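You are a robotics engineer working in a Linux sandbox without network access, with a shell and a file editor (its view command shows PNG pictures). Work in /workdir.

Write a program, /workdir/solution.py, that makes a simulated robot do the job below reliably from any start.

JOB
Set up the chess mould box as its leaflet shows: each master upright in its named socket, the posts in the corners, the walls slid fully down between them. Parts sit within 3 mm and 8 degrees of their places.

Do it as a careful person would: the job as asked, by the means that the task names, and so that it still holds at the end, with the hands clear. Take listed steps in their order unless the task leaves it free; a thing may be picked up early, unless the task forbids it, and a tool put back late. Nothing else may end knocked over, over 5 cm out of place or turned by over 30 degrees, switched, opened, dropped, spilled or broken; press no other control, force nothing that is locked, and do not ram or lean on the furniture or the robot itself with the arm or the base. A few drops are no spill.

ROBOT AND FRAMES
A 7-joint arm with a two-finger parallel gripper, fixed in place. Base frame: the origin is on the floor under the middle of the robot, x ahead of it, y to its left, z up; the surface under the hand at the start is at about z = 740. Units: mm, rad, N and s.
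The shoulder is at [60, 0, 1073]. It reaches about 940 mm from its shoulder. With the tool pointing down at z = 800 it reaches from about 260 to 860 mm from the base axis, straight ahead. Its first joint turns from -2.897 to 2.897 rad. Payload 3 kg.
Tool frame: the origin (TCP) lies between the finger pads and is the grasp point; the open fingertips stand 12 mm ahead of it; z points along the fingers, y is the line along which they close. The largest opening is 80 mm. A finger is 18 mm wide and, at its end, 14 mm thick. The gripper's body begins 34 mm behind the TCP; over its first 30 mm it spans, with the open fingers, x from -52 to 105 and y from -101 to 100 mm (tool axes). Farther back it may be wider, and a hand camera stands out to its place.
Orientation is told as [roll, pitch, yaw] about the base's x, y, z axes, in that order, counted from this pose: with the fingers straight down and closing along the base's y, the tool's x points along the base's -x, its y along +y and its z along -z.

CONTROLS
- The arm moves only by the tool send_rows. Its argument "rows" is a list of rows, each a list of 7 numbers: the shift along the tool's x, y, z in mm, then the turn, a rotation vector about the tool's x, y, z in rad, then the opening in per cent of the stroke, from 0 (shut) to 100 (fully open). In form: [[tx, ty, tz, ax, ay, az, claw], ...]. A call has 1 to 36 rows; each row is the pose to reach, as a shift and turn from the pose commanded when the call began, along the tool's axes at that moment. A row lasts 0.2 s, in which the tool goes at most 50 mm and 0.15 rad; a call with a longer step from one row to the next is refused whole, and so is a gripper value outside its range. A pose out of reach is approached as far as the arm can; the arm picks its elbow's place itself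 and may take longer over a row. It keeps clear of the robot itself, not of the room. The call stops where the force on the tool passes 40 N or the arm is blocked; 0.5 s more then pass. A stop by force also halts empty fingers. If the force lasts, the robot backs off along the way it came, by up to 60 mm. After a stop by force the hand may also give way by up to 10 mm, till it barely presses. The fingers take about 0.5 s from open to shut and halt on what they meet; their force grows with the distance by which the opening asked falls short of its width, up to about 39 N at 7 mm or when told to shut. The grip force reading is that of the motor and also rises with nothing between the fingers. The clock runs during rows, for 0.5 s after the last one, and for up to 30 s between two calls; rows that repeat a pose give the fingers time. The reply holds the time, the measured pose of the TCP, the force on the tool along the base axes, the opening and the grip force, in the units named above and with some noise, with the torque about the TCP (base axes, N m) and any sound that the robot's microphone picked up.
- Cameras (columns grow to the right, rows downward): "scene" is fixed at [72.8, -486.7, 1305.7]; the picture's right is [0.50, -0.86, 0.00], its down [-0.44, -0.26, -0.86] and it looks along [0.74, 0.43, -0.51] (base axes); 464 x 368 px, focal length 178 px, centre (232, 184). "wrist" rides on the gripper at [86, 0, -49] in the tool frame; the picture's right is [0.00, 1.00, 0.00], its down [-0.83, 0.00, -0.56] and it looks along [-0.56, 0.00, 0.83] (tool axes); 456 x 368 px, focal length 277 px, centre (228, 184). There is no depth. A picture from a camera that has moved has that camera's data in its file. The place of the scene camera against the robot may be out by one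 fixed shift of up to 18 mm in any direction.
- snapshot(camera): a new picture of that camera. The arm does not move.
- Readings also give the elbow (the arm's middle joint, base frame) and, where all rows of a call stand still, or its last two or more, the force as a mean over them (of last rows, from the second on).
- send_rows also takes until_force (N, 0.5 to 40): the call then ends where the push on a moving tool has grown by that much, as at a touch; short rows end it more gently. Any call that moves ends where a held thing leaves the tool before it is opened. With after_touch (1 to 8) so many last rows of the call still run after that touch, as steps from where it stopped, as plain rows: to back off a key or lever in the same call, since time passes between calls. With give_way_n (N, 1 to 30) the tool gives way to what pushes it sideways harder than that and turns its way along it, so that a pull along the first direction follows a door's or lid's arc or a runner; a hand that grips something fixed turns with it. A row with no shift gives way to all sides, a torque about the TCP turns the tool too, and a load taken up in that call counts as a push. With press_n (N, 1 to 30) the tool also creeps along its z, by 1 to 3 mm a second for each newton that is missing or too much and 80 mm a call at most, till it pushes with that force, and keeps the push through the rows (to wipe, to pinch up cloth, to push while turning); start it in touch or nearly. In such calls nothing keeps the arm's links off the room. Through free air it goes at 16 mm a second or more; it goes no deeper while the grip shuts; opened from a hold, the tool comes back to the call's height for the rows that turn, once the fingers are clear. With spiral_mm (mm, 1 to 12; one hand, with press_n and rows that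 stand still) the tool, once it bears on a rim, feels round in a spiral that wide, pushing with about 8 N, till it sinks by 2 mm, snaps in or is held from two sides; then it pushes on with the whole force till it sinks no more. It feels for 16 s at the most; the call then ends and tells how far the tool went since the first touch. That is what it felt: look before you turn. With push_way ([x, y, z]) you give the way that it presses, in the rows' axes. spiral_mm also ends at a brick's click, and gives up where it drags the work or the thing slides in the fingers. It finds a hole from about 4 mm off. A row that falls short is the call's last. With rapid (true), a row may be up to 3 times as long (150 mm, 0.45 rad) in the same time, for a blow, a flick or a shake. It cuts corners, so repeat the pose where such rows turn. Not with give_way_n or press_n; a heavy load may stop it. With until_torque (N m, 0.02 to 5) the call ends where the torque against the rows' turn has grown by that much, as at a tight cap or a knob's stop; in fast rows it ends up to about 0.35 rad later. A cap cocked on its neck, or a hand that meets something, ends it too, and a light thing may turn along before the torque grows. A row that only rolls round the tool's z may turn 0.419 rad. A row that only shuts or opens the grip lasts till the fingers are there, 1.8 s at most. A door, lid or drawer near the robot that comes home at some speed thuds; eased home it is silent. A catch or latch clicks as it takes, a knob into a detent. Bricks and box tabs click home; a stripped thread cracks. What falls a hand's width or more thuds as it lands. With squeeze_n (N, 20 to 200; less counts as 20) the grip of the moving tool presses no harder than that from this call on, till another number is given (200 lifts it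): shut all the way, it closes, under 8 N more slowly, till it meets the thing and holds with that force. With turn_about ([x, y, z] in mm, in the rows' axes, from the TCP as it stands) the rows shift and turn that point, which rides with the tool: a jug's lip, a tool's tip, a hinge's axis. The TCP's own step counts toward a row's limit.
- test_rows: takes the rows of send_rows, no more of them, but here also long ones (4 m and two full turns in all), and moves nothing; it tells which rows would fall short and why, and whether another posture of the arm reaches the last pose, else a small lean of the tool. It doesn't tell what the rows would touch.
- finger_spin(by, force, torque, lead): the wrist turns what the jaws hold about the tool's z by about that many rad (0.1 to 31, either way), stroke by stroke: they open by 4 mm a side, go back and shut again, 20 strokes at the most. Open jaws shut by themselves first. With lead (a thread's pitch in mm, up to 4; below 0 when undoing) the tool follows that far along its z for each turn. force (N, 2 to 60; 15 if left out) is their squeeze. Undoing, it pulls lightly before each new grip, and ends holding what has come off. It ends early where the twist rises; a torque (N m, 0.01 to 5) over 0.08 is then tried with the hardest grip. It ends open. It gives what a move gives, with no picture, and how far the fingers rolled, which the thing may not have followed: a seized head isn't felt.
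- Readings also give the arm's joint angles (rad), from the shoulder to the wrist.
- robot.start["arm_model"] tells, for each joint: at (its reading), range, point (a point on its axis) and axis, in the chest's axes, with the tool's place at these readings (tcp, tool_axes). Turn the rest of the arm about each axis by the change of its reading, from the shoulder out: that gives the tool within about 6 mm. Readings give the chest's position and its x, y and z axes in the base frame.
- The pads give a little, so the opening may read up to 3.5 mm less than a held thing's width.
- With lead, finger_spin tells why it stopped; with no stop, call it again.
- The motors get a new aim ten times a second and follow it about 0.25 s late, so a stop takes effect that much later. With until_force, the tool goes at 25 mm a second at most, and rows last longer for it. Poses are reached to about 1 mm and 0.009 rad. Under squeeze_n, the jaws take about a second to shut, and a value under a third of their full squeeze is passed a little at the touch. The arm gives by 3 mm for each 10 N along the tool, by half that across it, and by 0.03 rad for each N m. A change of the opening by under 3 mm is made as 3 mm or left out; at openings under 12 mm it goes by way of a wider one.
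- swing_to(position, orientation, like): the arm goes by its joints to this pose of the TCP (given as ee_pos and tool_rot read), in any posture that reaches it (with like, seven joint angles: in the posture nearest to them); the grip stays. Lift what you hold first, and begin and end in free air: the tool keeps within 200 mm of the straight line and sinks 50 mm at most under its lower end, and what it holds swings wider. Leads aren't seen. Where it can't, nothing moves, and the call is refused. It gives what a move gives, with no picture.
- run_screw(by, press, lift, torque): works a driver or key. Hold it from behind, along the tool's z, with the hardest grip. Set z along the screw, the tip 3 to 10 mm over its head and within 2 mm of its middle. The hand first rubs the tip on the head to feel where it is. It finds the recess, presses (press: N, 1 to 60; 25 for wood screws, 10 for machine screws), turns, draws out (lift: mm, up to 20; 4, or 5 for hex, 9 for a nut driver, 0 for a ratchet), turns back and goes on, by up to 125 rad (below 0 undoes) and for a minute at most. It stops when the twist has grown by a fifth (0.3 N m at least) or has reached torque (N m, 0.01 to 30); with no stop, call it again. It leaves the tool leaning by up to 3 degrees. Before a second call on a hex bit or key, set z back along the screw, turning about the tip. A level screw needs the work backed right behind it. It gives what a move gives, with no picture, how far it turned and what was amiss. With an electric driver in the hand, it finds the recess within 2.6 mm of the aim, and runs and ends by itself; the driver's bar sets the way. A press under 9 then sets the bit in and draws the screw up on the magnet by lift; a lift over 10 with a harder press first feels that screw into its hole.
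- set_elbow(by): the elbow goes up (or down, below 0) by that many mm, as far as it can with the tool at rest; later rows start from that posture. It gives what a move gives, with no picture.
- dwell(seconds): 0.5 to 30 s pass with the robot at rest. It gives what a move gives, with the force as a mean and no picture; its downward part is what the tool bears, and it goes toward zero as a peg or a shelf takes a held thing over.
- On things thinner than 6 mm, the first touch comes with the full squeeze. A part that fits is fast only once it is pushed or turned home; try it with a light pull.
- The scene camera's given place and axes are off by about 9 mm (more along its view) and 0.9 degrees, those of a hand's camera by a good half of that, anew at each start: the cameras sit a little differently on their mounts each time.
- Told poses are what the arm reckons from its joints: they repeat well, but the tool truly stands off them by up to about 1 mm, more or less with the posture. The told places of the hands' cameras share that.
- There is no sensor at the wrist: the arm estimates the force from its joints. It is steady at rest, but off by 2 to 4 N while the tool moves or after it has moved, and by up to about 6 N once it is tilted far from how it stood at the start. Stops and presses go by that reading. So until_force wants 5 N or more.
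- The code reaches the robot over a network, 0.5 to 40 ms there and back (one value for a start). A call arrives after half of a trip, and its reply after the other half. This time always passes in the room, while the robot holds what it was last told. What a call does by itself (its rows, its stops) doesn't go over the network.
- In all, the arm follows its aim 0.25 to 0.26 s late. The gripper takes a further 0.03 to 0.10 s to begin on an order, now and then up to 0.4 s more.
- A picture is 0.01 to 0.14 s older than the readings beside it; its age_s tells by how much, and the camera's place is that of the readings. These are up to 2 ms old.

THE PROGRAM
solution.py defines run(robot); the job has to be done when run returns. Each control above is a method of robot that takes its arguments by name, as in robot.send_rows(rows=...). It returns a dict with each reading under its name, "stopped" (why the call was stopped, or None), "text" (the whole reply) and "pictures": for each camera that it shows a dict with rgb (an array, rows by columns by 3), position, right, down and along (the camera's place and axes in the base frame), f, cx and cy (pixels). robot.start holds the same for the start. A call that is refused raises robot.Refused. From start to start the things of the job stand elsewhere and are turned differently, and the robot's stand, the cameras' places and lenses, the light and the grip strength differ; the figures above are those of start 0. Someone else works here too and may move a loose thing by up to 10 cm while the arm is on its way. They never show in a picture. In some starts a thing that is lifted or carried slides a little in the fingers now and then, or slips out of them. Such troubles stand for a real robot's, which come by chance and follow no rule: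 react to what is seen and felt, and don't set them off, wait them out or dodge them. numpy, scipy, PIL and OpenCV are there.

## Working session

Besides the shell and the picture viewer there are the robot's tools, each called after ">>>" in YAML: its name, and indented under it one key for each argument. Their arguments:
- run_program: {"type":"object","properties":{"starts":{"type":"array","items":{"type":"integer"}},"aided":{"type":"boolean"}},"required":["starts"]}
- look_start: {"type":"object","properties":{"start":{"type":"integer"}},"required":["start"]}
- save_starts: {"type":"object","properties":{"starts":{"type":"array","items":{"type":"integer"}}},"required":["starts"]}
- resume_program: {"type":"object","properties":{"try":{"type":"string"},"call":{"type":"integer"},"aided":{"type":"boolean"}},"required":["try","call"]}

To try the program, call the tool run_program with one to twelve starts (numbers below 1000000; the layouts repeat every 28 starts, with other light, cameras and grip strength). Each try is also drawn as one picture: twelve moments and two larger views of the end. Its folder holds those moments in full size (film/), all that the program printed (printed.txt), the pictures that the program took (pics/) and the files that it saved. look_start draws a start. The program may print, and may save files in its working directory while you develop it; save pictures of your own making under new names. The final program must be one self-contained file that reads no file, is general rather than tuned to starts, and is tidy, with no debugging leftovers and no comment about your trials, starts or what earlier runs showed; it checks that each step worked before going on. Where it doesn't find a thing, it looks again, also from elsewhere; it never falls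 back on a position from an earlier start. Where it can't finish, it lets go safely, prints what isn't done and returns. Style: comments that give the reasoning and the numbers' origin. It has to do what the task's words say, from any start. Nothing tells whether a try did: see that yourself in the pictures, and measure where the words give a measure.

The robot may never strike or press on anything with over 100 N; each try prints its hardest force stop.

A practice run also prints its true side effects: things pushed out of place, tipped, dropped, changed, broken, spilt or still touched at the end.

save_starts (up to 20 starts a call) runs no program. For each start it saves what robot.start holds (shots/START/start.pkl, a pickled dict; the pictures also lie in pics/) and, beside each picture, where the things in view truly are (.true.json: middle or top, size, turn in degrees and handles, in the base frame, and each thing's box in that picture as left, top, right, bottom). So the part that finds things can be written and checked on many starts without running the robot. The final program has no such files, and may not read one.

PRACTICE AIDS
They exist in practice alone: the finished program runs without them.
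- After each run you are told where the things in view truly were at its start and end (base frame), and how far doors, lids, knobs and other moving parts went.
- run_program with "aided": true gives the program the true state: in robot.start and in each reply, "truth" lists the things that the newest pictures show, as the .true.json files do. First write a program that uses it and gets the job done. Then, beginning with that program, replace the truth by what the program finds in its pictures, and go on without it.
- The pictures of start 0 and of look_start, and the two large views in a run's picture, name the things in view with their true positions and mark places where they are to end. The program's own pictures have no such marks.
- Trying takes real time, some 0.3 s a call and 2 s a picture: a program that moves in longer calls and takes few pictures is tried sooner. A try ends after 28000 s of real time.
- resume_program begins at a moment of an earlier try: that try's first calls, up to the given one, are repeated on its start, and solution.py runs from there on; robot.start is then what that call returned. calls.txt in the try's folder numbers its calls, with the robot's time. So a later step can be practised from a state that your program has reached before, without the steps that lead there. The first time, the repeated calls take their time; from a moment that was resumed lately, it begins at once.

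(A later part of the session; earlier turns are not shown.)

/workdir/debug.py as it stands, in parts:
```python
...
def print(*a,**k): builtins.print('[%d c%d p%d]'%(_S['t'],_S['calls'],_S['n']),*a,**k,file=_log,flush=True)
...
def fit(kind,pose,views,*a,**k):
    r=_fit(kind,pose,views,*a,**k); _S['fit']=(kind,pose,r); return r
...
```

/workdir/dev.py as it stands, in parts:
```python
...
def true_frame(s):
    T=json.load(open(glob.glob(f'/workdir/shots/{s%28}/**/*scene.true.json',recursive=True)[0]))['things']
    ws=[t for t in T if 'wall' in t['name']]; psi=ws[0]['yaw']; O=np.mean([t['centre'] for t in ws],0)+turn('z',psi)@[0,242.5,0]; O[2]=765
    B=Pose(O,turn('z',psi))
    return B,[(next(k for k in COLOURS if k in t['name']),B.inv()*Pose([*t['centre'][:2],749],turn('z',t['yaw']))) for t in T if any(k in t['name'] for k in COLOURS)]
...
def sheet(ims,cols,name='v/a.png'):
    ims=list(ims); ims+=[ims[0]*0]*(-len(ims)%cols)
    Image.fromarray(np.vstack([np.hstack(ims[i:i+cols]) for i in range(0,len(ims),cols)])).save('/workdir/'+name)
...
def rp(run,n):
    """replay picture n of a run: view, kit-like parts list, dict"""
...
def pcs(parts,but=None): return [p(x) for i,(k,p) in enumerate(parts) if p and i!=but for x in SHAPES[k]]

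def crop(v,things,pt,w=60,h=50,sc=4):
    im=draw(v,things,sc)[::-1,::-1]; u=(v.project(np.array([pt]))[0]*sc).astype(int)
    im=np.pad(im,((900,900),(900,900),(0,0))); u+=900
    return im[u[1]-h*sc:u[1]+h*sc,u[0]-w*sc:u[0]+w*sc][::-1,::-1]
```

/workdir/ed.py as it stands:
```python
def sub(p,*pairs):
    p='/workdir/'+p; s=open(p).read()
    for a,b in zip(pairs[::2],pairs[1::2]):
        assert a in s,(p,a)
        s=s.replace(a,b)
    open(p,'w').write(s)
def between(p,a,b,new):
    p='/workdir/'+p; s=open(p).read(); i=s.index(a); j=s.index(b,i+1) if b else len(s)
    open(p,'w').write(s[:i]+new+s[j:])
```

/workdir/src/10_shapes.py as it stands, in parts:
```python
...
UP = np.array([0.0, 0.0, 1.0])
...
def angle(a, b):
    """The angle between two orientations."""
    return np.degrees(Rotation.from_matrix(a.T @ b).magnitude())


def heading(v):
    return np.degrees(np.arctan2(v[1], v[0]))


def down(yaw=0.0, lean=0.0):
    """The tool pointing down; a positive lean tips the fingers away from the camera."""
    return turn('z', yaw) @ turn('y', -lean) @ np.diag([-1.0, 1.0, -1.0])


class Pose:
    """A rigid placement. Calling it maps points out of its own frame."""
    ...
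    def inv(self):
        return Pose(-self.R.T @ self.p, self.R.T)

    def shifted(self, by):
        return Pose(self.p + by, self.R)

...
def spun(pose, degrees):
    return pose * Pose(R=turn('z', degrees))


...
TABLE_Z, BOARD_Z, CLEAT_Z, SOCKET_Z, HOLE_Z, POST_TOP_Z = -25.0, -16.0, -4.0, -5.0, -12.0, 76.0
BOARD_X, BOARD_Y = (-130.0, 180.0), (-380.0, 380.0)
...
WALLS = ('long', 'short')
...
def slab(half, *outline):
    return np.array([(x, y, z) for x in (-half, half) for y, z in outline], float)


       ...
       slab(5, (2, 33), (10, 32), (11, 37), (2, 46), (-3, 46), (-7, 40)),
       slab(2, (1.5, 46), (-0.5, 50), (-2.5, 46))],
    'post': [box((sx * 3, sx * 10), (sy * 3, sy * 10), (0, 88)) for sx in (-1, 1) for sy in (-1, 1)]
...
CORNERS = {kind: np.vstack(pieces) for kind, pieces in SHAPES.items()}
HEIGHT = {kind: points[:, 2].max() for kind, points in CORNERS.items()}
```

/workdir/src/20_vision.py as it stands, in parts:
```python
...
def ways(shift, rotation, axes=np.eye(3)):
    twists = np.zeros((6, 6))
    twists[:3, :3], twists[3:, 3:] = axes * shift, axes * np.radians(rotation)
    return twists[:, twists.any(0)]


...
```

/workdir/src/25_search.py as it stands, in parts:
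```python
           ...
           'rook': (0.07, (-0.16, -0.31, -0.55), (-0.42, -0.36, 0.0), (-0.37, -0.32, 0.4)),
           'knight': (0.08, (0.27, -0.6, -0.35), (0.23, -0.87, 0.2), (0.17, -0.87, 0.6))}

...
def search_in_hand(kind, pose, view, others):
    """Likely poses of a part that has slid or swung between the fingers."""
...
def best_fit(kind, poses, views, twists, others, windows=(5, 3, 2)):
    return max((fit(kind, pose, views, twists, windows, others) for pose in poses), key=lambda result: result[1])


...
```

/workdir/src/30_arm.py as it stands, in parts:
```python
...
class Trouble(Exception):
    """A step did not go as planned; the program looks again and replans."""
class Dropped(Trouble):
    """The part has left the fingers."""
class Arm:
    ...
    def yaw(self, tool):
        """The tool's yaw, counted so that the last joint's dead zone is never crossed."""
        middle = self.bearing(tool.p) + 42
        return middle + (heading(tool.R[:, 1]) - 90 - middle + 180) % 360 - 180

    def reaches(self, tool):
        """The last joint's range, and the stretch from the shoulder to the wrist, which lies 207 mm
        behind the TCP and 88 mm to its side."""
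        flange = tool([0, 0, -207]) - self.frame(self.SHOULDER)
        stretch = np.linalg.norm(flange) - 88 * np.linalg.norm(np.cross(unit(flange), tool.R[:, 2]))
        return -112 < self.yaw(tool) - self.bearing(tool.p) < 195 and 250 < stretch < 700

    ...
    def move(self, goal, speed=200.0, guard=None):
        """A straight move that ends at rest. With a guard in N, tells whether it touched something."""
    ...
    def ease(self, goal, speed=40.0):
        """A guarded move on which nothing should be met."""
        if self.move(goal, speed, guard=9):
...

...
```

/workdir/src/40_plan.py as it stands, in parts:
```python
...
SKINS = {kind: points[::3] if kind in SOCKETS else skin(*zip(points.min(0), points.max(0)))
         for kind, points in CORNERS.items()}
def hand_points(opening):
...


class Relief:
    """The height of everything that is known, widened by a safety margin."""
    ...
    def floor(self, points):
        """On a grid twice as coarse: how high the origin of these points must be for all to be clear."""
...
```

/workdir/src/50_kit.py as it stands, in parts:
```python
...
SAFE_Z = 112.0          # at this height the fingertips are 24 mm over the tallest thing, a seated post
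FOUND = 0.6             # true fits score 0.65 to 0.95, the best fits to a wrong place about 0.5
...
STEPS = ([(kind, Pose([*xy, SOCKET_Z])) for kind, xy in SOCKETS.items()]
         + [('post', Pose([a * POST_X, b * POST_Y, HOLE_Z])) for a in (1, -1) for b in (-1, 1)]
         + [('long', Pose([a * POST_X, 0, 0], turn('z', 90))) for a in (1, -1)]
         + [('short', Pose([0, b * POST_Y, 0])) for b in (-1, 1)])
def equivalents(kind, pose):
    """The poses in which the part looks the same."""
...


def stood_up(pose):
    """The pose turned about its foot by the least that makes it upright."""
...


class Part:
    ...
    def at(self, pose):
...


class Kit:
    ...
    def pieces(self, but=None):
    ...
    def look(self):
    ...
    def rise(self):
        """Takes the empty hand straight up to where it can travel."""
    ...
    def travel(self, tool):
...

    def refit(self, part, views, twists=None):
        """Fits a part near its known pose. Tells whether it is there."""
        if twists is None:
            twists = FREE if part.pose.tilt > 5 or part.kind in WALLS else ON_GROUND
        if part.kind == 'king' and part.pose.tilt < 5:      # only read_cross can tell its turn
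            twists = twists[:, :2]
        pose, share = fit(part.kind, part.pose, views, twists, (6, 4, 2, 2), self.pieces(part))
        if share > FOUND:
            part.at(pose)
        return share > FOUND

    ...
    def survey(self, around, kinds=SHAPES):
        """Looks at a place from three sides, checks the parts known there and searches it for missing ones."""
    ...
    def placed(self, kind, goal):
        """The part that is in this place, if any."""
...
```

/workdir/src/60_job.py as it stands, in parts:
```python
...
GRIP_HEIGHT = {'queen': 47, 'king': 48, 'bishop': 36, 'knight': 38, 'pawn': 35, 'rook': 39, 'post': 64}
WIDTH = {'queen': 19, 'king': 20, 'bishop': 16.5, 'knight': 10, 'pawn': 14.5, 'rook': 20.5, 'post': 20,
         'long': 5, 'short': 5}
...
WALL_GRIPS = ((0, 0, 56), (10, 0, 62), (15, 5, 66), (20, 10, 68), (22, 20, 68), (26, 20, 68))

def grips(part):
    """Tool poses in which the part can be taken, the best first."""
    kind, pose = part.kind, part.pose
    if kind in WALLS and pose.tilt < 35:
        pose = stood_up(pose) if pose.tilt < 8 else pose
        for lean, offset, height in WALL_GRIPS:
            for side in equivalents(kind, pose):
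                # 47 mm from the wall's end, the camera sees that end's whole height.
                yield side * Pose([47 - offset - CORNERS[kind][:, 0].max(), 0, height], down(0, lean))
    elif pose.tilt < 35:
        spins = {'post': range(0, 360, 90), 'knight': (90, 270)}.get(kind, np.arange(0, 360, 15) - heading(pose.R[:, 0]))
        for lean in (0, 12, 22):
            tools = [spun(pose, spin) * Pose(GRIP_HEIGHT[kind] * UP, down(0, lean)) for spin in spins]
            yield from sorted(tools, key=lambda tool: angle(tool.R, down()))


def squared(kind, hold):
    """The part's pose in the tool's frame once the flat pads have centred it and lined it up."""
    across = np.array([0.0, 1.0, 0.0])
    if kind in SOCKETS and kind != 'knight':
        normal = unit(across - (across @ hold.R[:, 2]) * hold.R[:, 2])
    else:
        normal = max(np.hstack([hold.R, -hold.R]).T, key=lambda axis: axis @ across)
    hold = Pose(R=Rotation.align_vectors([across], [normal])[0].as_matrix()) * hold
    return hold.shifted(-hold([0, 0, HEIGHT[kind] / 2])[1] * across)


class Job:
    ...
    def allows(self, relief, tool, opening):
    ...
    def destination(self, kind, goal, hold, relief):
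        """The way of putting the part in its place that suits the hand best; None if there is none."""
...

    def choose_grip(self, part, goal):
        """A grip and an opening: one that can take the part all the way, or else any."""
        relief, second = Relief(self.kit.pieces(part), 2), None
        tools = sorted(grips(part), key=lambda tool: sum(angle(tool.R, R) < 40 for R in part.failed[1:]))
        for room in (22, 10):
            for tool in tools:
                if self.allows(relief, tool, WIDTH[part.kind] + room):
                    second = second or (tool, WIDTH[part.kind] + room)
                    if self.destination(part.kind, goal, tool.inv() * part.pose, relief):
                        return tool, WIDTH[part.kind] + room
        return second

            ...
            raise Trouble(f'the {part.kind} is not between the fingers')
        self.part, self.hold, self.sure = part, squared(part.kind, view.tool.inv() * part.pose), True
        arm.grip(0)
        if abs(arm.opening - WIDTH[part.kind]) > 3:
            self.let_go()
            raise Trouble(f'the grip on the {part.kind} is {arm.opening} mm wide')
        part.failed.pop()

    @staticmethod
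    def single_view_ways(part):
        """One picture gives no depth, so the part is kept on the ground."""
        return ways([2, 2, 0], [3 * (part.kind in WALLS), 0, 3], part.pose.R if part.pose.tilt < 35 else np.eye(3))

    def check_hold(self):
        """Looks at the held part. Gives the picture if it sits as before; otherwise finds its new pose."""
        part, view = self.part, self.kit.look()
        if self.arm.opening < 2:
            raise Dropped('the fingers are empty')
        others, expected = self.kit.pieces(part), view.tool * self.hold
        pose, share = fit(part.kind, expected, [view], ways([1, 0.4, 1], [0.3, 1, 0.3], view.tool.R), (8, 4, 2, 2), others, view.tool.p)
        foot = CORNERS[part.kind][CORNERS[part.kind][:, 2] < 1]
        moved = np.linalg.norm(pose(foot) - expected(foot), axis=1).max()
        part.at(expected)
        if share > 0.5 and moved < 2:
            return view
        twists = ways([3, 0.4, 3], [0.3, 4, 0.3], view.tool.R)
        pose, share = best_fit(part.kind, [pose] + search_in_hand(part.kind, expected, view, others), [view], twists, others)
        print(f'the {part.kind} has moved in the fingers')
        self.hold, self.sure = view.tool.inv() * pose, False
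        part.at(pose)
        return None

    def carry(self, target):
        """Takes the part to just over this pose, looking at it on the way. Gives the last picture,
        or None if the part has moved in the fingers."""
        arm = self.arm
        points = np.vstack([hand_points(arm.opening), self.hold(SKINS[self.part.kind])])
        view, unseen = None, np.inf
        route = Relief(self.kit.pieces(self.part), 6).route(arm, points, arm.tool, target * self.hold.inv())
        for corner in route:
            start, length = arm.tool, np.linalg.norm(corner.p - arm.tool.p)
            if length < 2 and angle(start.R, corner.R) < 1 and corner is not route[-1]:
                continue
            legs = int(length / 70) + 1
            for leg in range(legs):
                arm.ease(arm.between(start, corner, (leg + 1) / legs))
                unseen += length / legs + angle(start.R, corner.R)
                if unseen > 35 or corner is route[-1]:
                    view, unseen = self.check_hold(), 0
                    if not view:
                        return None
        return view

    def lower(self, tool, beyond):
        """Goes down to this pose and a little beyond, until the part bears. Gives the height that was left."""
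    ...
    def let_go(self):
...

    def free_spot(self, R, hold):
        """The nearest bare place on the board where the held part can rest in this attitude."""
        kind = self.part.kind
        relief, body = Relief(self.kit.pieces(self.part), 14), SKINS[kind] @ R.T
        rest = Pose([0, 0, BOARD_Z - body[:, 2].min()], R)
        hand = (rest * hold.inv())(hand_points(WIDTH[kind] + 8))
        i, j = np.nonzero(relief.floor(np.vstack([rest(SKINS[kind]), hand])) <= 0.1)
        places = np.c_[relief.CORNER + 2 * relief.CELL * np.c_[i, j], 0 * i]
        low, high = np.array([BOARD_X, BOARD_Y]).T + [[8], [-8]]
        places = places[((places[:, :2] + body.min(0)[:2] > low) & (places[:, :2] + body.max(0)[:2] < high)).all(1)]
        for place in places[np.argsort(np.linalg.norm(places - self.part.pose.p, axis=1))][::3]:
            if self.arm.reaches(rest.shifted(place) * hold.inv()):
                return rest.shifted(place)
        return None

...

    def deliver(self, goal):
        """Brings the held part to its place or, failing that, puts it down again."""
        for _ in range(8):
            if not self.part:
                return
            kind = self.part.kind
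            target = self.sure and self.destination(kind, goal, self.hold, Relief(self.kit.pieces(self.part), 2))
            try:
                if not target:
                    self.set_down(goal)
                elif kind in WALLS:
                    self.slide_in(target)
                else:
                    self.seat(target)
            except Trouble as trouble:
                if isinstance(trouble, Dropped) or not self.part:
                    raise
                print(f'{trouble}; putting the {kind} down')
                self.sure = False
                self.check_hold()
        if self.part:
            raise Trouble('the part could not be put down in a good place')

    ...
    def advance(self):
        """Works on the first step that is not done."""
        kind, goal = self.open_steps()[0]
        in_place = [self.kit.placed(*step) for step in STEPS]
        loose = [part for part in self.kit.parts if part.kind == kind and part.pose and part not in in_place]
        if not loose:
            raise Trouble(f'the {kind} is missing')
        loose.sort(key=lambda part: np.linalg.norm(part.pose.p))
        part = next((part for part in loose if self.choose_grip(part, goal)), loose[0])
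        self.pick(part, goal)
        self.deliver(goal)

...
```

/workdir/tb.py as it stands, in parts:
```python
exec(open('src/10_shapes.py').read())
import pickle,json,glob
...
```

```bash
cd /workdir && python3 - <<'EOF'
from ed import *
sub('src/10_shapes.py',"slab(2, (1.5, 46)","slab(4.5, (1.5, 46)")
sub('src/25_search.py',"(0.08, (0.27, -0.6, -0.35), (0.23, -0.87, 0.2)","(0.07, (0.25, -0.38, -0.45), (0.32, -0.58, -0.2), (0.24, -0.85, 0.2)")
between('src/60_job.py','def grips(part):','def squared','''def grips(kind, pose):
    """Tool poses in which the part can be taken, the best first, each with the part's width there."""
    if kind in WALLS and pose.tilt < 35:
        pose = stood_up(pose) if pose.tilt < 8 else pose
        for lean, offset, height in WALL_GRIPS:
            for side in equivalents(kind, pose):
                # 47 mm from the wall's end, the camera sees that end's whole height.
                yield side * Pose([47 - offset - CORNERS[kind][:, 0].max(), 0, height], down(0, lean)), WIDTH[kind]
    elif pose.tilt < 35:
        anyhow = np.arange(0, 360, 15) - heading(pose.R[:, 0])
        spins = {'post': range(0, 360, 90), 'knight': (90, 270)}.get(kind, anyhow)
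        # A knight whose flats are out of reach is taken by its corners and moved to a free place first.
        for spins, width in [(spins, WIDTH[kind])] + [(anyhow, 22)] * (kind == 'knight'):
            for lean in (0, 12, 22):
                tools = [spun(pose, spin) * Pose(GRIP_HEIGHT[kind] * UP, down(0, lean)) for spin in spins]
                yield from ((tool, width) for tool in sorted(tools, key=lambda tool: angle(tool.R, down())))


''')
between('src/60_job.py','    def choose_grip','    @staticmethod','''    def choose_grip(self, kind, pose, goal, relief, failed=()):
        """A grip, its opening and whether it can take the part all the way; None if there is no grip."""
        options = sorted(grips(kind, pose), key=lambda grip: sum(angle(grip[0].R, R) < 40 for R in failed[1:]))
        second = None
        for room in (22, 10):
            for tool, width in options:
                if self.allows(relief, tool, width + room):
                    second = second or (tool, width + room, False)
                    if width == WIDTH[kind] and self.destination(kind, goal, tool.inv() * pose, relief):
                        return tool, width + room, True
        return second

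    def grip_for(self, part, goal):
        return self.choose_grip(part.kind, part.pose, goal, Relief(self.kit.pieces(part), 2), part.failed)

    def pick(self, part, goal):
        arm, kit = self.arm, self.kit
        for attempt in range(3):                # look from above, until that changes nothing
            grip = self.grip_for(part, goal)
            if not grip:
                raise Trouble(f'there is no way to grip the {part.kind}')
            tool, opening, direct = grip
            above = tool.shifted((SAFE_Z - 12 - tool(hand_points(opening))[:, 2].min()) * UP)
            if attempt and np.linalg.norm(above.p - arm.tool.p) < 4 and angle(above.R, arm.tool.R) < 8:
                break
            kit.rise()
            arm.claw = opening
            kit.travel(above)
            if not kit.refit(part, [kit.look()], self.single_view_ways(part)):
                part.pose, part.failed = None, part.failed + [tool.R]
                raise Trouble(f'the {part.kind} is not where it was')
        part.failed.append(tool.R)              # until it has worked
        arm.claw = opening
        arm.move(above)
        arm.ease(tool)
        before, view = part.pose, kit.look()
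        there = kit.refit(part, [view], self.single_view_ways(part), 0.45)
        if not there or np.linalg.norm(part.pose.p - before.p) > 4:
            part.pose = None
            raise Trouble(f'the {part.kind} is not between the fingers')
        self.part, self.hold, self.sure = part, view.tool.inv() * part.pose, direct
        arm.grip(0)
        if abs(arm.opening - WIDTH[part.kind]) < 3:
            self.hold = squared(part.kind, self.hold)
        elif direct or arm.opening < 2:
            self.let_go()
            raise Trouble(f'the grip on the {part.kind} is {arm.opening} mm wide')
        part.failed.pop()

''')
between('src/60_job.py','    def check_hold','    def carry','''    def check_hold(self):
        """Looks at the held part. Gives the picture if it sits as before; otherwise finds its new pose."""
        part, view = self.part, self.kit.look()
        if self.arm.opening < 2:
            raise Dropped('the fingers are empty')
        others, expected = self.kit.pieces(part), view.tool * self.hold
        foot = CORNERS[part.kind][CORNERS[part.kind][:, 2] < 1]

        def moved(pose):
            return np.linalg.norm(pose(foot) - expected(foot), axis=1).max()

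        twists = ways([1, 0.4, 1], [0.3, 1, 0.3], view.tool.R)
        pose, share = fit(part.kind, expected, [view], twists, (8, 4, 2, 2), others, view.tool.p)
        if share < FOUND or moved(pose) > 2:
            poses = [pose] + search_in_hand(part.kind, expected, view, others)
            other = best_fit(part.kind, poses, [view], ways([3, 0.4, 3], [0.3, 4, 0.3], view.tool.R), others)
            if other[1] > share + 0.1:          # shadows alone can lower the share, but not raise another's
                pose, share = other
        if moved(pose) < 2 and share > 0.3:
            part.at(expected)
            return view
        print(f'the {part.kind} has moved in the fingers')
        self.sure = self.sure and share > 0.55 and moved(pose) < 12
        self.hold = view.tool.inv() * pose
        part.at(pose)
        return None

''')
between('src/60_job.py','    def free_spot','    def deliver','''    def free_spot(self, R, goal):
        """The nearest bare place on the board where the held part can rest in this attitude and be
        gripped again."""
        kind, hold = self.part.kind, self.hold
        relief, body = Relief(self.kit.pieces(self.part), 14), SKINS[kind] @ R.T
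        rest = Pose([0, 0, BOARD_Z - body[:, 2].min()], R)
        hand = (rest * hold.inv())(hand_points(self.arm.opening + 8))
        i, j = np.nonzero(relief.floor(np.vstack([rest(SKINS[kind]), hand]))[::3, ::3] <= 0.1)
        places = np.c_[relief.CORNER + 6 * relief.CELL * np.c_[i, j], 0 * i]
        low, high = np.array([BOARD_X, BOARD_Y]).T + [[8], [-8]]
        places = places[((places[:, :2] + body.min(0)[:2] > low) & (places[:, :2] + body.max(0)[:2] < high)).all(1)]
        relief = Relief(self.kit.pieces(self.part), 6)
        for place in places[np.argsort(np.linalg.norm(places - self.part.pose.p, axis=1))][:150]:
            if self.arm.reaches(rest.shifted(place) * hold.inv()):
                grip = self.choose_grip(kind, rest.shifted(place), goal, relief)
                if grip and grip[2]:
                    return rest.shifted(place)
        return None

    def set_down(self, goal):
        """Stands the part on the board so that it can be gripped anew."""
        upright = stood_up(self.part.pose)
        attitudes = [spun(upright, spin).R for spin in (0, 30, -30, 60, -60, 90, -90, 135, -135, 180)]
        spot = next(filter(None, (self.free_spot(R, goal) for R in attitudes)), None)
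        if not spot:
            raise Trouble('there is no room to put the part down')
        if self.carry(spot.shifted(6 * UP)):
            tool = spot * self.hold.inv()
            self.lower(tool, min(15, tool(hand_points(20))[:, 2].min() - BOARD_Z - 1))
            part = self.let_go()
            part.at(spot)
            self.kit.survey(spot.p)

''')
sub('src/60_job.py',"if self.choose_grip(part, goal)), loose[0])","if self.grip_for(part, goal)), loose[0])")
sub('src/50_kit.py','def refit(self, part, views, twists=None):','def refit(self, part, views, twists=None, least=FOUND):',
'''        if share > FOUND:
            part.at(pose)
        return share > FOUND''','''        if share > least:
            part.at(pose)
        return share > least''')
EOF
cat > t2.py <<'EOF'
from dev import *
# offline feasibility of all grips in all layouts
class R: start=dict(ee_pos=[400,0,1000],tool_rot=[0,0,0],opening=80)
for s in range(28):
    B,things=true_frame(s); job=Job(R); job.arm.frame=B.inv(); kit=job.kit
    for k,p in things:
        p=p if k in WALLS else spun(p,90)
        next(q for q in kit.parts if q.kind==k and not q.pose).at(p)
    miss=[q.kind for q in kit.parts if not q.pose]
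    out=[]
    for k,goal in STEPS:
        loose=sorted([q for q in kit.parts if q.kind==k and q.pose and not any(q is kit.placed(*st) for st in STEPS)],key=lambda q:np.linalg.norm(q.pose.p))
        if not loose: continue
        g=job.grip_for(loose[0],goal)
        out.append('%s:%s'%(k[:2],'NONE' if not g else '%.0f/%.0f%s'%(job.arm.yaw(g[0]),180-g[0].tilt,'' if g[2] else '!!')))
        loose[0].at(goal)
    print(s,'%.0f'%heading(B.R[:,0]),' '.join(o for o in out if not o.endswith(':0/0') and not o.endswith(':-0/0')),miss)
EOF
time python3 t2.py; ./build.sh debug.py
```

```text
0 0 kn:90/0 po:90/0 po:90/0 po:90/0 []
1 45 kn:12/0 po:90/0 po:90/0 po:90/0 po:-0/12 []
2 45 kn:90/0 po:90/0 po:90/0 po:90/0 lo:0/10 []
3 0 kn:-45/0 po:90/0 po:90/0 po:90/0 lo:0/10 []
4 0 kn:90/0 po:90/0 po:90/0 po:90/0 lo:0/10 lo:0/22 []
5 0 kn:90/0 po:90/0 po:90/0 po:90/0 []
6 0 kn:42/0 po:90/0 po:90/0 po:90/0 lo:0/10 []
7 0 kn:-27/0 po:90/0 po:90/0 po:90/0 lo:0/10 lo:0/22 []
8 0 kn:90/0 po:90/0 po:90/0 po:90/0 []
9 45 kn:64/0 po:90/0 po:90/0 po:90/0 lo:0/10 []
10 45 kn:90/0 po:90/0 po:90/0 po:90/0 lo:0/10 lo:0/15 ['pawn']
11 45 kn:90/0 po:90/0 po:90/0 po:90/0 lo:0/10 lo:0/15 []
12 45 po:90/0 po:90/0 po:90/0 lo:0/10 lo:0/15 ['bishop', 'knight', 'pawn', 'rook']
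13 45 kn:89/0 po:90/12 po:90/0 po:90/0 lo:0/15 lo:0/26 sh:0/10 []
14 0 kn:90/0 po:90/0 po:90/0 po:90/0 []
15 45 kn:90/0 po:90/0 po:90/0 po:90/0 lo:0/10 []
16 45 kn:90/0 po:90/0 po:90/0 po:90/0 lo:0/10 lo:0/15 []
17 0 kn:90/0 po:90/0 po:90/0 po:90/0 []
18 45 kn:90/0 po:90/0 po:90/0 po:90/0 po:-0/12 []
19 45 kn:90/0 po:90/0 po:90/0 po:90/0 []
20 0 kn:90/0 po:90/0 po:90/0 po:90/0 []
21 0 kn:44/0 po:90/0 po:90/0 po:90/0 []
22 45 kn:90/0 po:90/0 po:90/0 po:90/0 []
23 0 kn:35/0 po:90/0 po:90/0 po:90/0 lo:0/10 []
24 0 kn:60/0 po:90/0 po:90/0 po:90/0 []
25 0 kn:90/0 po:90/0 po:90/0 po:90/0 []
26 0 kn:90/0 po:90/0 po:90/0 po:90/0 lo:0/10 []
27 45 kn:90/0 po:90/0 po:90/0 po:90/0 lo:0/10 []
real	0m11.854s
user	0m11.390s
sys	0m0.654s
```

>>> run_program:
  starts: [14,2]
  aided: true

```text
start 14: the program ran to its end; ended at 997 s after 612 calls; force stops 0; side effects: none; picture: runs/015_start14/film.png
truly, at the start (base frame, mm): blue bishop master middle [660.0, 90.0, 775.0], turned -90.0 degrees; white king master middle [662.0, 142.0, 782.0], turned 71.0 degrees; red queen master middle [651.0, 12.0, 779.0], turned -64.0 degrees; green rook master middle [585.0, 90.0, 771.0], turned -90.0 degrees; grey pawn master middle [585.0, 25.0, 768.0], turned -90.0 degrees; yellow knight master middle [585.0, 155.0, 774.0], turned -90.0 degrees; slotted corner post middle [745.0, 15.0, 793.0], turned -90.0 degrees; slotted corner post middle [745.0, 70.0, 793.0], turned -90.0 degrees; slotted corner post middle [745.0, 125.0, 793.0], turned -90.0 degrees; slotted corner post middle [745.0, 180.0, 793.0], turned -90.0 degrees; long mould wall middle [660.0, -460.0, 788.0], turned 0.0 degrees; long mould wall middle [660.0, -405.0, 788.0], turned 0.0 degrees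; short mould wall middle [660.0, -350.0, 788.0], turned 0.0 degrees; short mould wall middle [660.0, -295.0, 788.0], turned 0.0 degrees
truly, at the end (base frame, mm): blue bishop master middle [683.0, -89.0, 786.0], turned -61.0 degrees; white king master middle [683.0, -135.0, 793.0], turned 96.0 degrees; red queen master middle [683.0, -181.0, 790.0], turned -65.0 degrees; green rook master middle [639.0, -90.0, 782.0], turned -90.0 degrees; grey pawn master middle [639.0, -135.0, 779.0], turned -81.0 degrees; yellow knight master middle [639.0, -182.0, 785.0], turned -89.0 degrees; slotted corner post middle [716.0, -217.0, 797.0], turned -180.0 degrees; slotted corner post middle [715.0, -53.0, 797.0], turned -180.0 degrees; slotted corner post middle [604.0, -218.0, 797.0], turned 0.0 degrees; slotted corner post middle [604.0, -53.0, 797.0], turned -90.0 degrees; long mould wall middle [715.0, -135.0, 804.0], turned -90.0 degrees; long mould wall middle [528.0, -429.0, 751.0], turned -91.0 degrees; short mould wall middle [660.0, -350.0, 788.0], turned 0.0 degrees; short mould wall middle [660.0, -295.0, 788.0], turned 0.0 degrees; mould base middle [660.0, -135.0, 757.0], turned -90.0 degrees; chess mould parts board middle [685.0, -135.0, 750.0], turned -90.0 degrees

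start 2: the program ran to its end; ended at 848 s after 532 calls; force stops 0; side effects: none; picture: runs/015_start2/film.png
truly, at the start (base frame, mm): blue bishop master middle [474.0, 530.0, 775.0], turned -45.0 degrees; white king master middle [428.0, 576.0, 782.0], turned -45.0 degrees; red queen master middle [520.0, 484.0, 779.0], turned -45.0 degrees; green rook master middle [421.0, 477.0, 771.0], turned -45.0 degrees; grey pawn master middle [442.0, 435.0, 768.0], turned -175.0 degrees; yellow knight master middle [375.0, 523.0, 774.0], turned -45.0 degrees; slotted corner post middle [587.0, 537.0, 793.0], turned -45.0 degrees; slotted corner post middle [548.0, 576.0, 793.0], turned -45.0 degrees; slotted corner post middle [509.0, 615.0, 793.0], turned -45.0 degrees; slotted corner post middle [470.0, 654.0, 793.0], turned -45.0 degrees; long mould wall middle [863.0, 141.0, 788.0], turned 45.0 degrees; long mould wall middle [824.0, 180.0, 788.0], turned 45.0 degrees; short mould wall middle [785.0, 219.0, 788.0], turned 45.0 degrees; short mould wall middle [746.0, 258.0, 788.0], turned 45.0 degrees; mould base middle [633.0, 371.0, 757.0], turned -45.0 degrees; chess mould parts board middle [651.0, 389.0, 750.0], turned -45.0 degrees
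truly, at the end (base frame, mm): blue bishop master middle [616.0, 419.0, 786.0], turned -64.0 degrees; white king master middle [649.0, 387.0, 793.0], turned -46.0 degrees; green rook master middle [585.0, 389.0, 782.0], turned -50.0 degrees; slotted corner post middle [730.0, 352.0, 797.0], turned -135.0 degrees; slotted corner post middle [614.0, 468.0, 797.0], turned -135.0 degrees; slotted corner post middle [651.0, 273.0, 797.0], turned -135.0 degrees; long mould wall middle [682.0, 532.0, 751.0], turned -45.0 degrees; short mould wall middle [785.0, 219.0, 788.0], turned 45.0 degrees; short mould wall middle [746.0, 258.0, 788.0], turned 45.0 degrees
```

```bash
cd /workdir && cat > lg.sh <<'EOF'
#!/bin/bash
# terse log: lg.sh RUN [from-time]
for d in runs/$1*; do echo "== $d"; grep -v "seek\|hold True\|   base\|   lower left -\?0\.\|gripped\|DONE True\|^.*END\|as much as was asked; th \[[^]]*\] [0-9.]*$" $d/log.txt | cut -c1-150 | sed -n "${2:-1},${3:-60}p"; done
EOF
chmod +x lg.sh; ./lg.sh 015
```

```text
== runs/015_start14
[25 c15 p8] calibrated True [ 659.8 -135.4  764.9] y-0.1 t0.0 [3.8 3.7 0.6]
[31 c19 p10] SURVEY [  0 235]
[56 c31 p16]    cross [  1.7 277.2 -16. ] y-23.3 t0.0  (true-est [ 0.1  0.1 -0.4] y-175 t0)
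[56 c31 p16] PICK queen [ -9.4 147.3 -16. ] y32.2 t0.0
[90 c51 p23] PICK king [  1.7 277.2 -16. ] y-23.3 t0.0
[136 c82 p36]    cross [22.6  0.6 -5. ] y3.9 t0.0  (true-est [ 0.6 -0.2 -0.6] y-178 t0)
[136 c82 p36] PICK bishop [ -0.1 225.3 -16. ] y70.6 t0.0
[169 c104 p44] PICK knight [-75.2 290.4 -16. ] y0.3 t0.0
[218 c131 p55] the knight has moved in the fingers
[218 c131 p55]    hold False q0.71 d[ 0.1 -3.3 -2.3] at [-22. -45.  11.]  (true-est [ 0.4 -0.4 -1.6] y0 t0)
[222 c135 p56]    lower left 5.7
[231 c136 p56]       stop: stopped in row 30: it sank and bears again, or is held from two sides; the  [-1.3, 0.3, -0.7] 10.0
[235 c139 p57] PICK pawn [-75.  160.2 -16. ] y81.1 t0.0
[260 c155 p63]    lower left 4.7
[281 c159 p64] PICK rook [-75.2 225.1 -16. ] y3.9 t0.0
[305 c175 p70]    lower left 4.7
[311 c176 p70]       stop: stopped in row 25: it sank and bears again, or is held from two sides; the  [0.1, 0.1, 1.3] 20.4
[314 c179 p71] PICK post [ 84.7 150.3 -16. ] y-1.0 t0.0
[365 c209 p82] PICK post [ 84.7 205.5 -16. ] y-180.0 t0.0
[403 c232 p90] PICK post [ 84.6 260.5 -16. ] y-89.2 t0.0
[429 c246 p95] the post has moved in the fingers
[429 c246 p95]    hold False q0.80 d[-0.3  4.4  2.9] at [ 84. 260.   9.]  (true-est [0.4 0.3 0.5] y88 t1)
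[464 c267 p104] PICK post [ 84.5 315.6 -16. ] y-89.4 t0.0
[496 c288 p112] PICK long [   0.7 -271.   -16. ] y0.0 t0.9
[537 c313 p123] the arm fell short; putting the long down
[537 c314 p124] SETDOWN [  -3.7 -435.2    5.6] y-90.1 t0.6
[556 c328 p130] SURVEY [ -96. -292.  -16.]
[569 c335 p133] PICK long [ -96.3 -292.3  -15.7] y-90.2 t0.9
[593 c350 p139] the arm fell short; putting the long down
[593 c351 p140] SETDOWN [  -7.  -439.3    7.1] y-89.8 t1.0
[611 c363 p145] SURVEY [ -96. -292.  -16.]
[625 c370 p148] PICK long [ -96.1 -293.2  -16.7] y-89.9 t1.0
[650 c386 p154] the arm fell short; putting the long down
[650 c387 p155] SETDOWN [   8.3 -424.9    7.9] y-90.0 t1.1
[670 c401 p161] SURVEY [ -96. -292.  -16.]
[684 c408 p164] PICK long [ -96.3 -292.1  -14.8] y-90.3 t1.3
[694 c416 p167] the long has moved in the fingers
[694 c416 p167]    hold False q0.51 d[-0.  -0.8  1. ] at [ -98. -292.    6.]  (true-est [ 0.2 -0.2 -1.5] y0 t0)
[709 c425 p171] the arm fell short; putting the long down
[709 c426 p172] SETDOWN [   4.8 -424.1    6.8] y-90.3 t1.3
[728 c440 p178] SURVEY [ -96. -292.  -16.]
[742 c447 p181] PICK long [   0.6 -325.3  -17.2] y-0.1 t0.1
[802 c487 p197]    lower left 61.5
[802 c487 p197] the wall does not go down; putting the long down
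[802 c488 p198] the long has moved in the fingers
[802 c488 p198]    hold False q0.44 d[-0.2  6.8  6.5] at [56. 18. 56.]  (true-est [-0.1 -1.4  0.3] y0 t19)
[802 c488 p198] SETDOWN [55.9 18.1 55.8] y-89.7 t12.4
[804 c490 p199] the long has moved in the fingers
[804 c490 p199]    hold False q0.45 d[-0.1  6.2  8.4] at [55. 18. 79.]  (true-est [-0.1  0.2 -2.3] y0 t19)
[804 c490 p199] SETDOWN [54.9 18.  78.5] y-89.6 t13.2
[805 c492 p200] the long has moved in the fingers
[805 c492 p200]    hold False q0.68 d[-0.1  9.9  4.8] at [55. 19. 78.]  (true-est [-0.5  0.1 -2.4] y0 t19)
[805 c492 p200] SETDOWN [55.4 18.8 77.8] y-89.7 t14.2
[821 c501 p203]       stop: stopped in row 15: the force on the tool changed by as much as was asked; t [-1.4, -1.3, 1.2] 4.8
[822 c502 p203] SURVEY [108. -16. -16.]
[836 c509 p206] PICK long [109.8 -18.4 -16.8] y-90.0 t1.2
[873 c539 p216] PICK long [-170.  -293.3  -22.5] y-90.7 t78.4
[873 c539 p216] there is no way to grip the long; looking again
[877 c541 p217] SURVEY [ 56.  30. 112.]
[887 c547 p220] PICK long [-170.  -293.3  -22.5] y-90.7 t78.4
== runs/015_start2
[23 c15 p8] calibrated True [632.7 371.6 764.4] y45.0 t0.0 [-3.3  2.2  7.1]
[29 c19 p10] SURVEY [  0 235]
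[54 c31 p16]    cross [ -0.4 289.9 -16. ] y1.1 t0.0  (true-est [-0.  -0.6 -0.2] y-1 t0)
[54 c31 p16] PICK queen [ -0.4 159.9 -16. ] y66.8 t0.0
[86 c50 p23] PICK king [ -0.4 289.9 -16. ] y1.1 t0.0
[129 c79 p35]    cross [22.7 -0.1 -5. ] y-0.0 t0.0  (true-est [-0.3 -0.5 -0.1] y0 t0)
[129 c79 p35] PICK bishop [ -0.4 224.9 -16. ] y168.6 t0.0
[159 c100 p43] PICK knight [-75.4 290.1 -16. ] y3.9 t0.0
[185 c117 p50] the knight has moved in the fingers
[185 c117 p50]    hold False q0.52 d[-0.2  0.9  2.6] at [-20.  88.  10.]  (true-est [-0.1 -2.1 -0.7] y0 t0)
[195 c123 p52]    lower left 6.5
[203 c124 p52]       stop: stopped in row 30: it sank and bears again, or is held from two sides; the  [0.7, 0.3, 0.2] 10.0
[206 c127 p53] PICK pawn [-90.3 180.2 -16. ] y-155.0 t0.0
[241 c151 p62] PICK rook [-75.3 224.8 -16. ] y64.2 t0.0
[263 c166 p68] the rook has moved in the fingers
[263 c166 p68]    hold False q0.27 d[ 1.5 -0.5 -2.4] at [-23.  46.  11.]  (true-est [ 1.  -0.8 -0.9] y-65 t0)
[269 c172 p70]    lower left 1.6
[272 c175 p71] PICK post [ 84.4 150.  -16. ] y-0.4 t0.0
[311 c197 p80] the post has moved in the fingers
[311 c197 p80]    hold False q0.39 d[0.1 1.6 0.7] at [ 56. -86.  11.]  (true-est [ 0.1  0.3 -1.2] y0 t0)
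[319 c201 p81]    lower left 14.0
[323 c202 p81]       stop: stopped in row 19: it sank and bears again, or is held from two sides; the  [0.0, -0.6, 0.0] 20.0
[326 c205 p82] PICK post [ 84.3 204.9 -16. ] y-0.7 t0.0
[364 c226 p89] something was in the way; putting the post down
[364 c227 p90] SETDOWN [ 66.8 119.2   5.8] y-89.9 t0.6
[369 c233 p92]    lower left 19.1
[370 c234 p92] SURVEY [ 72. 140. -16.]
[382 c241 p95] PICK post [ 72.  139.3 -16. ] y-89.9 t0.6
[401 c254 p99]    lower left 12.1
[406 c255 p99]       stop: stopped in row 25: it sank and bears again, or is held from two sides; the  [0.2, 0.8, 0.4] 20.0
[409 c258 p100] PICK post [ 84.6 260.2 -16. ] y-179.3 t0.0
[446 c279 p109] the post has moved in the fingers
[446 c279 p109]    hold False q0.32 d[-3.1  0.1  1. ] at [-61.  57.   8.]  (true-est [ 0.5 -0.5 -1.5] y-179 t0)
[457 c287 p112]    lower left 14.6
[461 c288 p112]       stop: stopped in row 19: it sank and bears again, or is held from two sides; the  [0.2, -1.7, 0.2] 20.0
[464 c291 p113] PICK post [ 84.7 315.2 -16. ] y90.3 t0.0
[491 c308 p120] the post has moved in the fingers
[491 c308 p120]    hold False q0.46 d[-0.4  0.1 -2.6] at [-56.  82.   8.]  (true-est [ 0.9 -0.1 -2. ] y-89 t0)
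[496 c314 p122]    lower left 14.4
[500 c315 p122]       stop: stopped in row 20: it sank and bears again, or is held from two sides; the  [0.4, 0.8, 1.3] 20.0
[503 c318 p123] PICK long [   0.3 -270.6  -16. ] y0.0 t0.6
[564 c356 p141] the long has moved in the fingers
[564 c356 p141]    hold False q0.62 d[  0.2 -11.1  -6.3] at [ 84. 105.   2.]  (true-est [-0.3  0.2  2.4] y0 t0)
[590 c379 p149]    lower left 55.5
[590 c379 p149] the wall does not go down; putting the long down
[590 c380 p150] SETDOWN [55.7 -0.1 55.2] y-90.0 t0.9
[596 c384 p152] the long has moved in the fingers
[596 c384 p152]    hold False q0.45 d[ 0.6  0.7 -0.2] at [107.  52.  67.]  (true-est [-1.5 -3.  19.3] y0 t25)
[596 c384 p152] SETDOWN [107.4  51.9  66.6] y-89.9 t26.9
[610 c390 p154]    lower left -10.1
[611 c391 p154] SURVEY [108.  68. -16.]
[626 c398 p157] PICK long [105.8  73.9 -16. ] y-90.3 t1.0
[636 c405 p159]       stop: stopped in row 6: the held thing left the tool; the commanded pose is now t [0.5, -0.3, 0.0] 0.0
[636 c405 p159] the part slipped out of the fingers; looking again
[643 c409 p160] SURVEY [105. 105.  76.]
[653 c415 p163] SURVEY [105.  74.  48.]
[666 c421 p166] SURVEY [20  0]
[678 c427 p169] PICK long [   0.2 -325.9  -16. ] y-0.1 t0.6
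[697 c438 p173] the arm fell short; putting the long down
[697 c439 p174] SETDOWN [  85.2 -275.9    3.4] y0.1 t0.6
```

```bash
cd /workdir && cat > t1.py <<'EOF'
from dev import *
ims=[]
for run,n in (('015_start14',55),('015_start14',95),('015_start2',50),('015_start2',68),('015_start2',79),('015_start2',80),('015_start2',109),('015_start2',120)):
    v,parts,d=rp(run,n); k=parts[d['held']][0]; p=v.tool*Pose(*d['hold'])
    p2,q=fit(k,p,[v],ways([1,.4,1],[.3,1,.3],v.tool.R),(8,4,2,2),pcs(parts,d['held']),v.tool.p); print(k,q,p2.p-p.p)
    ims.append(crop(v,[(k,p)],p([0,0,HEIGHT[k]*.55]),70,100,3))
sheet(ims,4)
EOF
python3 t1.py; grep -n "c22[4-9]\|c23[0-3] " runs/015_start2/log.txt | cut -c1-170
```

```text
knight 0.7856383821714449 [0.02 1.22 1.7 ]
post 0.960361801956095 [-0.01 -2.35 -0.21]
knight 0.7044315552599683 [-0.21  1.55  1.67]
rook 0.6699016855317192 [-1.11  0.02  1.88]
post 0.7410273063945296 [0.06 0.55 0.4 ]
post 0.9679055564968574 [ 0.13 -0.55  1.87]
post 0.965012374998793 [-1.12 -0.09  2.43]
post 0.9626106604566811 [-0.38 -0.19  2.2 ]
108:[361 c224 p89]    hold True q0.83 d[-0.6 -0.2  0.5] at [ 70. 129.   5.]  (true-est [ -0.1  -0.4 -17.8] y0 t0)
109:[363 c225 p89]       stop: stopped in row 4: the force on the tool changed by as much as was asked; th [-1.9, 0.6, -1.0] 19.8
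110:[364 c226 p89] something was in the way; putting the post down
111:[364 c227 p90]    hold True q0.81 d[0.2 1.3 0.2] at [ 67. 119.   6.]  (true-est [  0.7   0.6 -18.2] y0 t2)
112:[364 c227 p90] SETDOWN [ 66.8 119.2   5.8] y-89.9 t0.6
113:[365 c229 p91]    hold True q0.80 d[ 0.   1.2 -0.3] at [ 67. 119.   3.]  (true-est [  0.4   0.5 -18.5] y0 t2)
114:[368 c232 p92]    hold True q0.79 d[-0.   0.5  0.2] at [ 72. 138.   3.]  (true-est [  0.5  -0.3 -18.5] y0 t0)
115:[369 c233 p92]       stop: stopped in row 3: the force on the tool changed by as much as was asked; th [-1.5, -2.7, 0.8] 19.8
116:[369 c233 p92]    lower left 19.1
```

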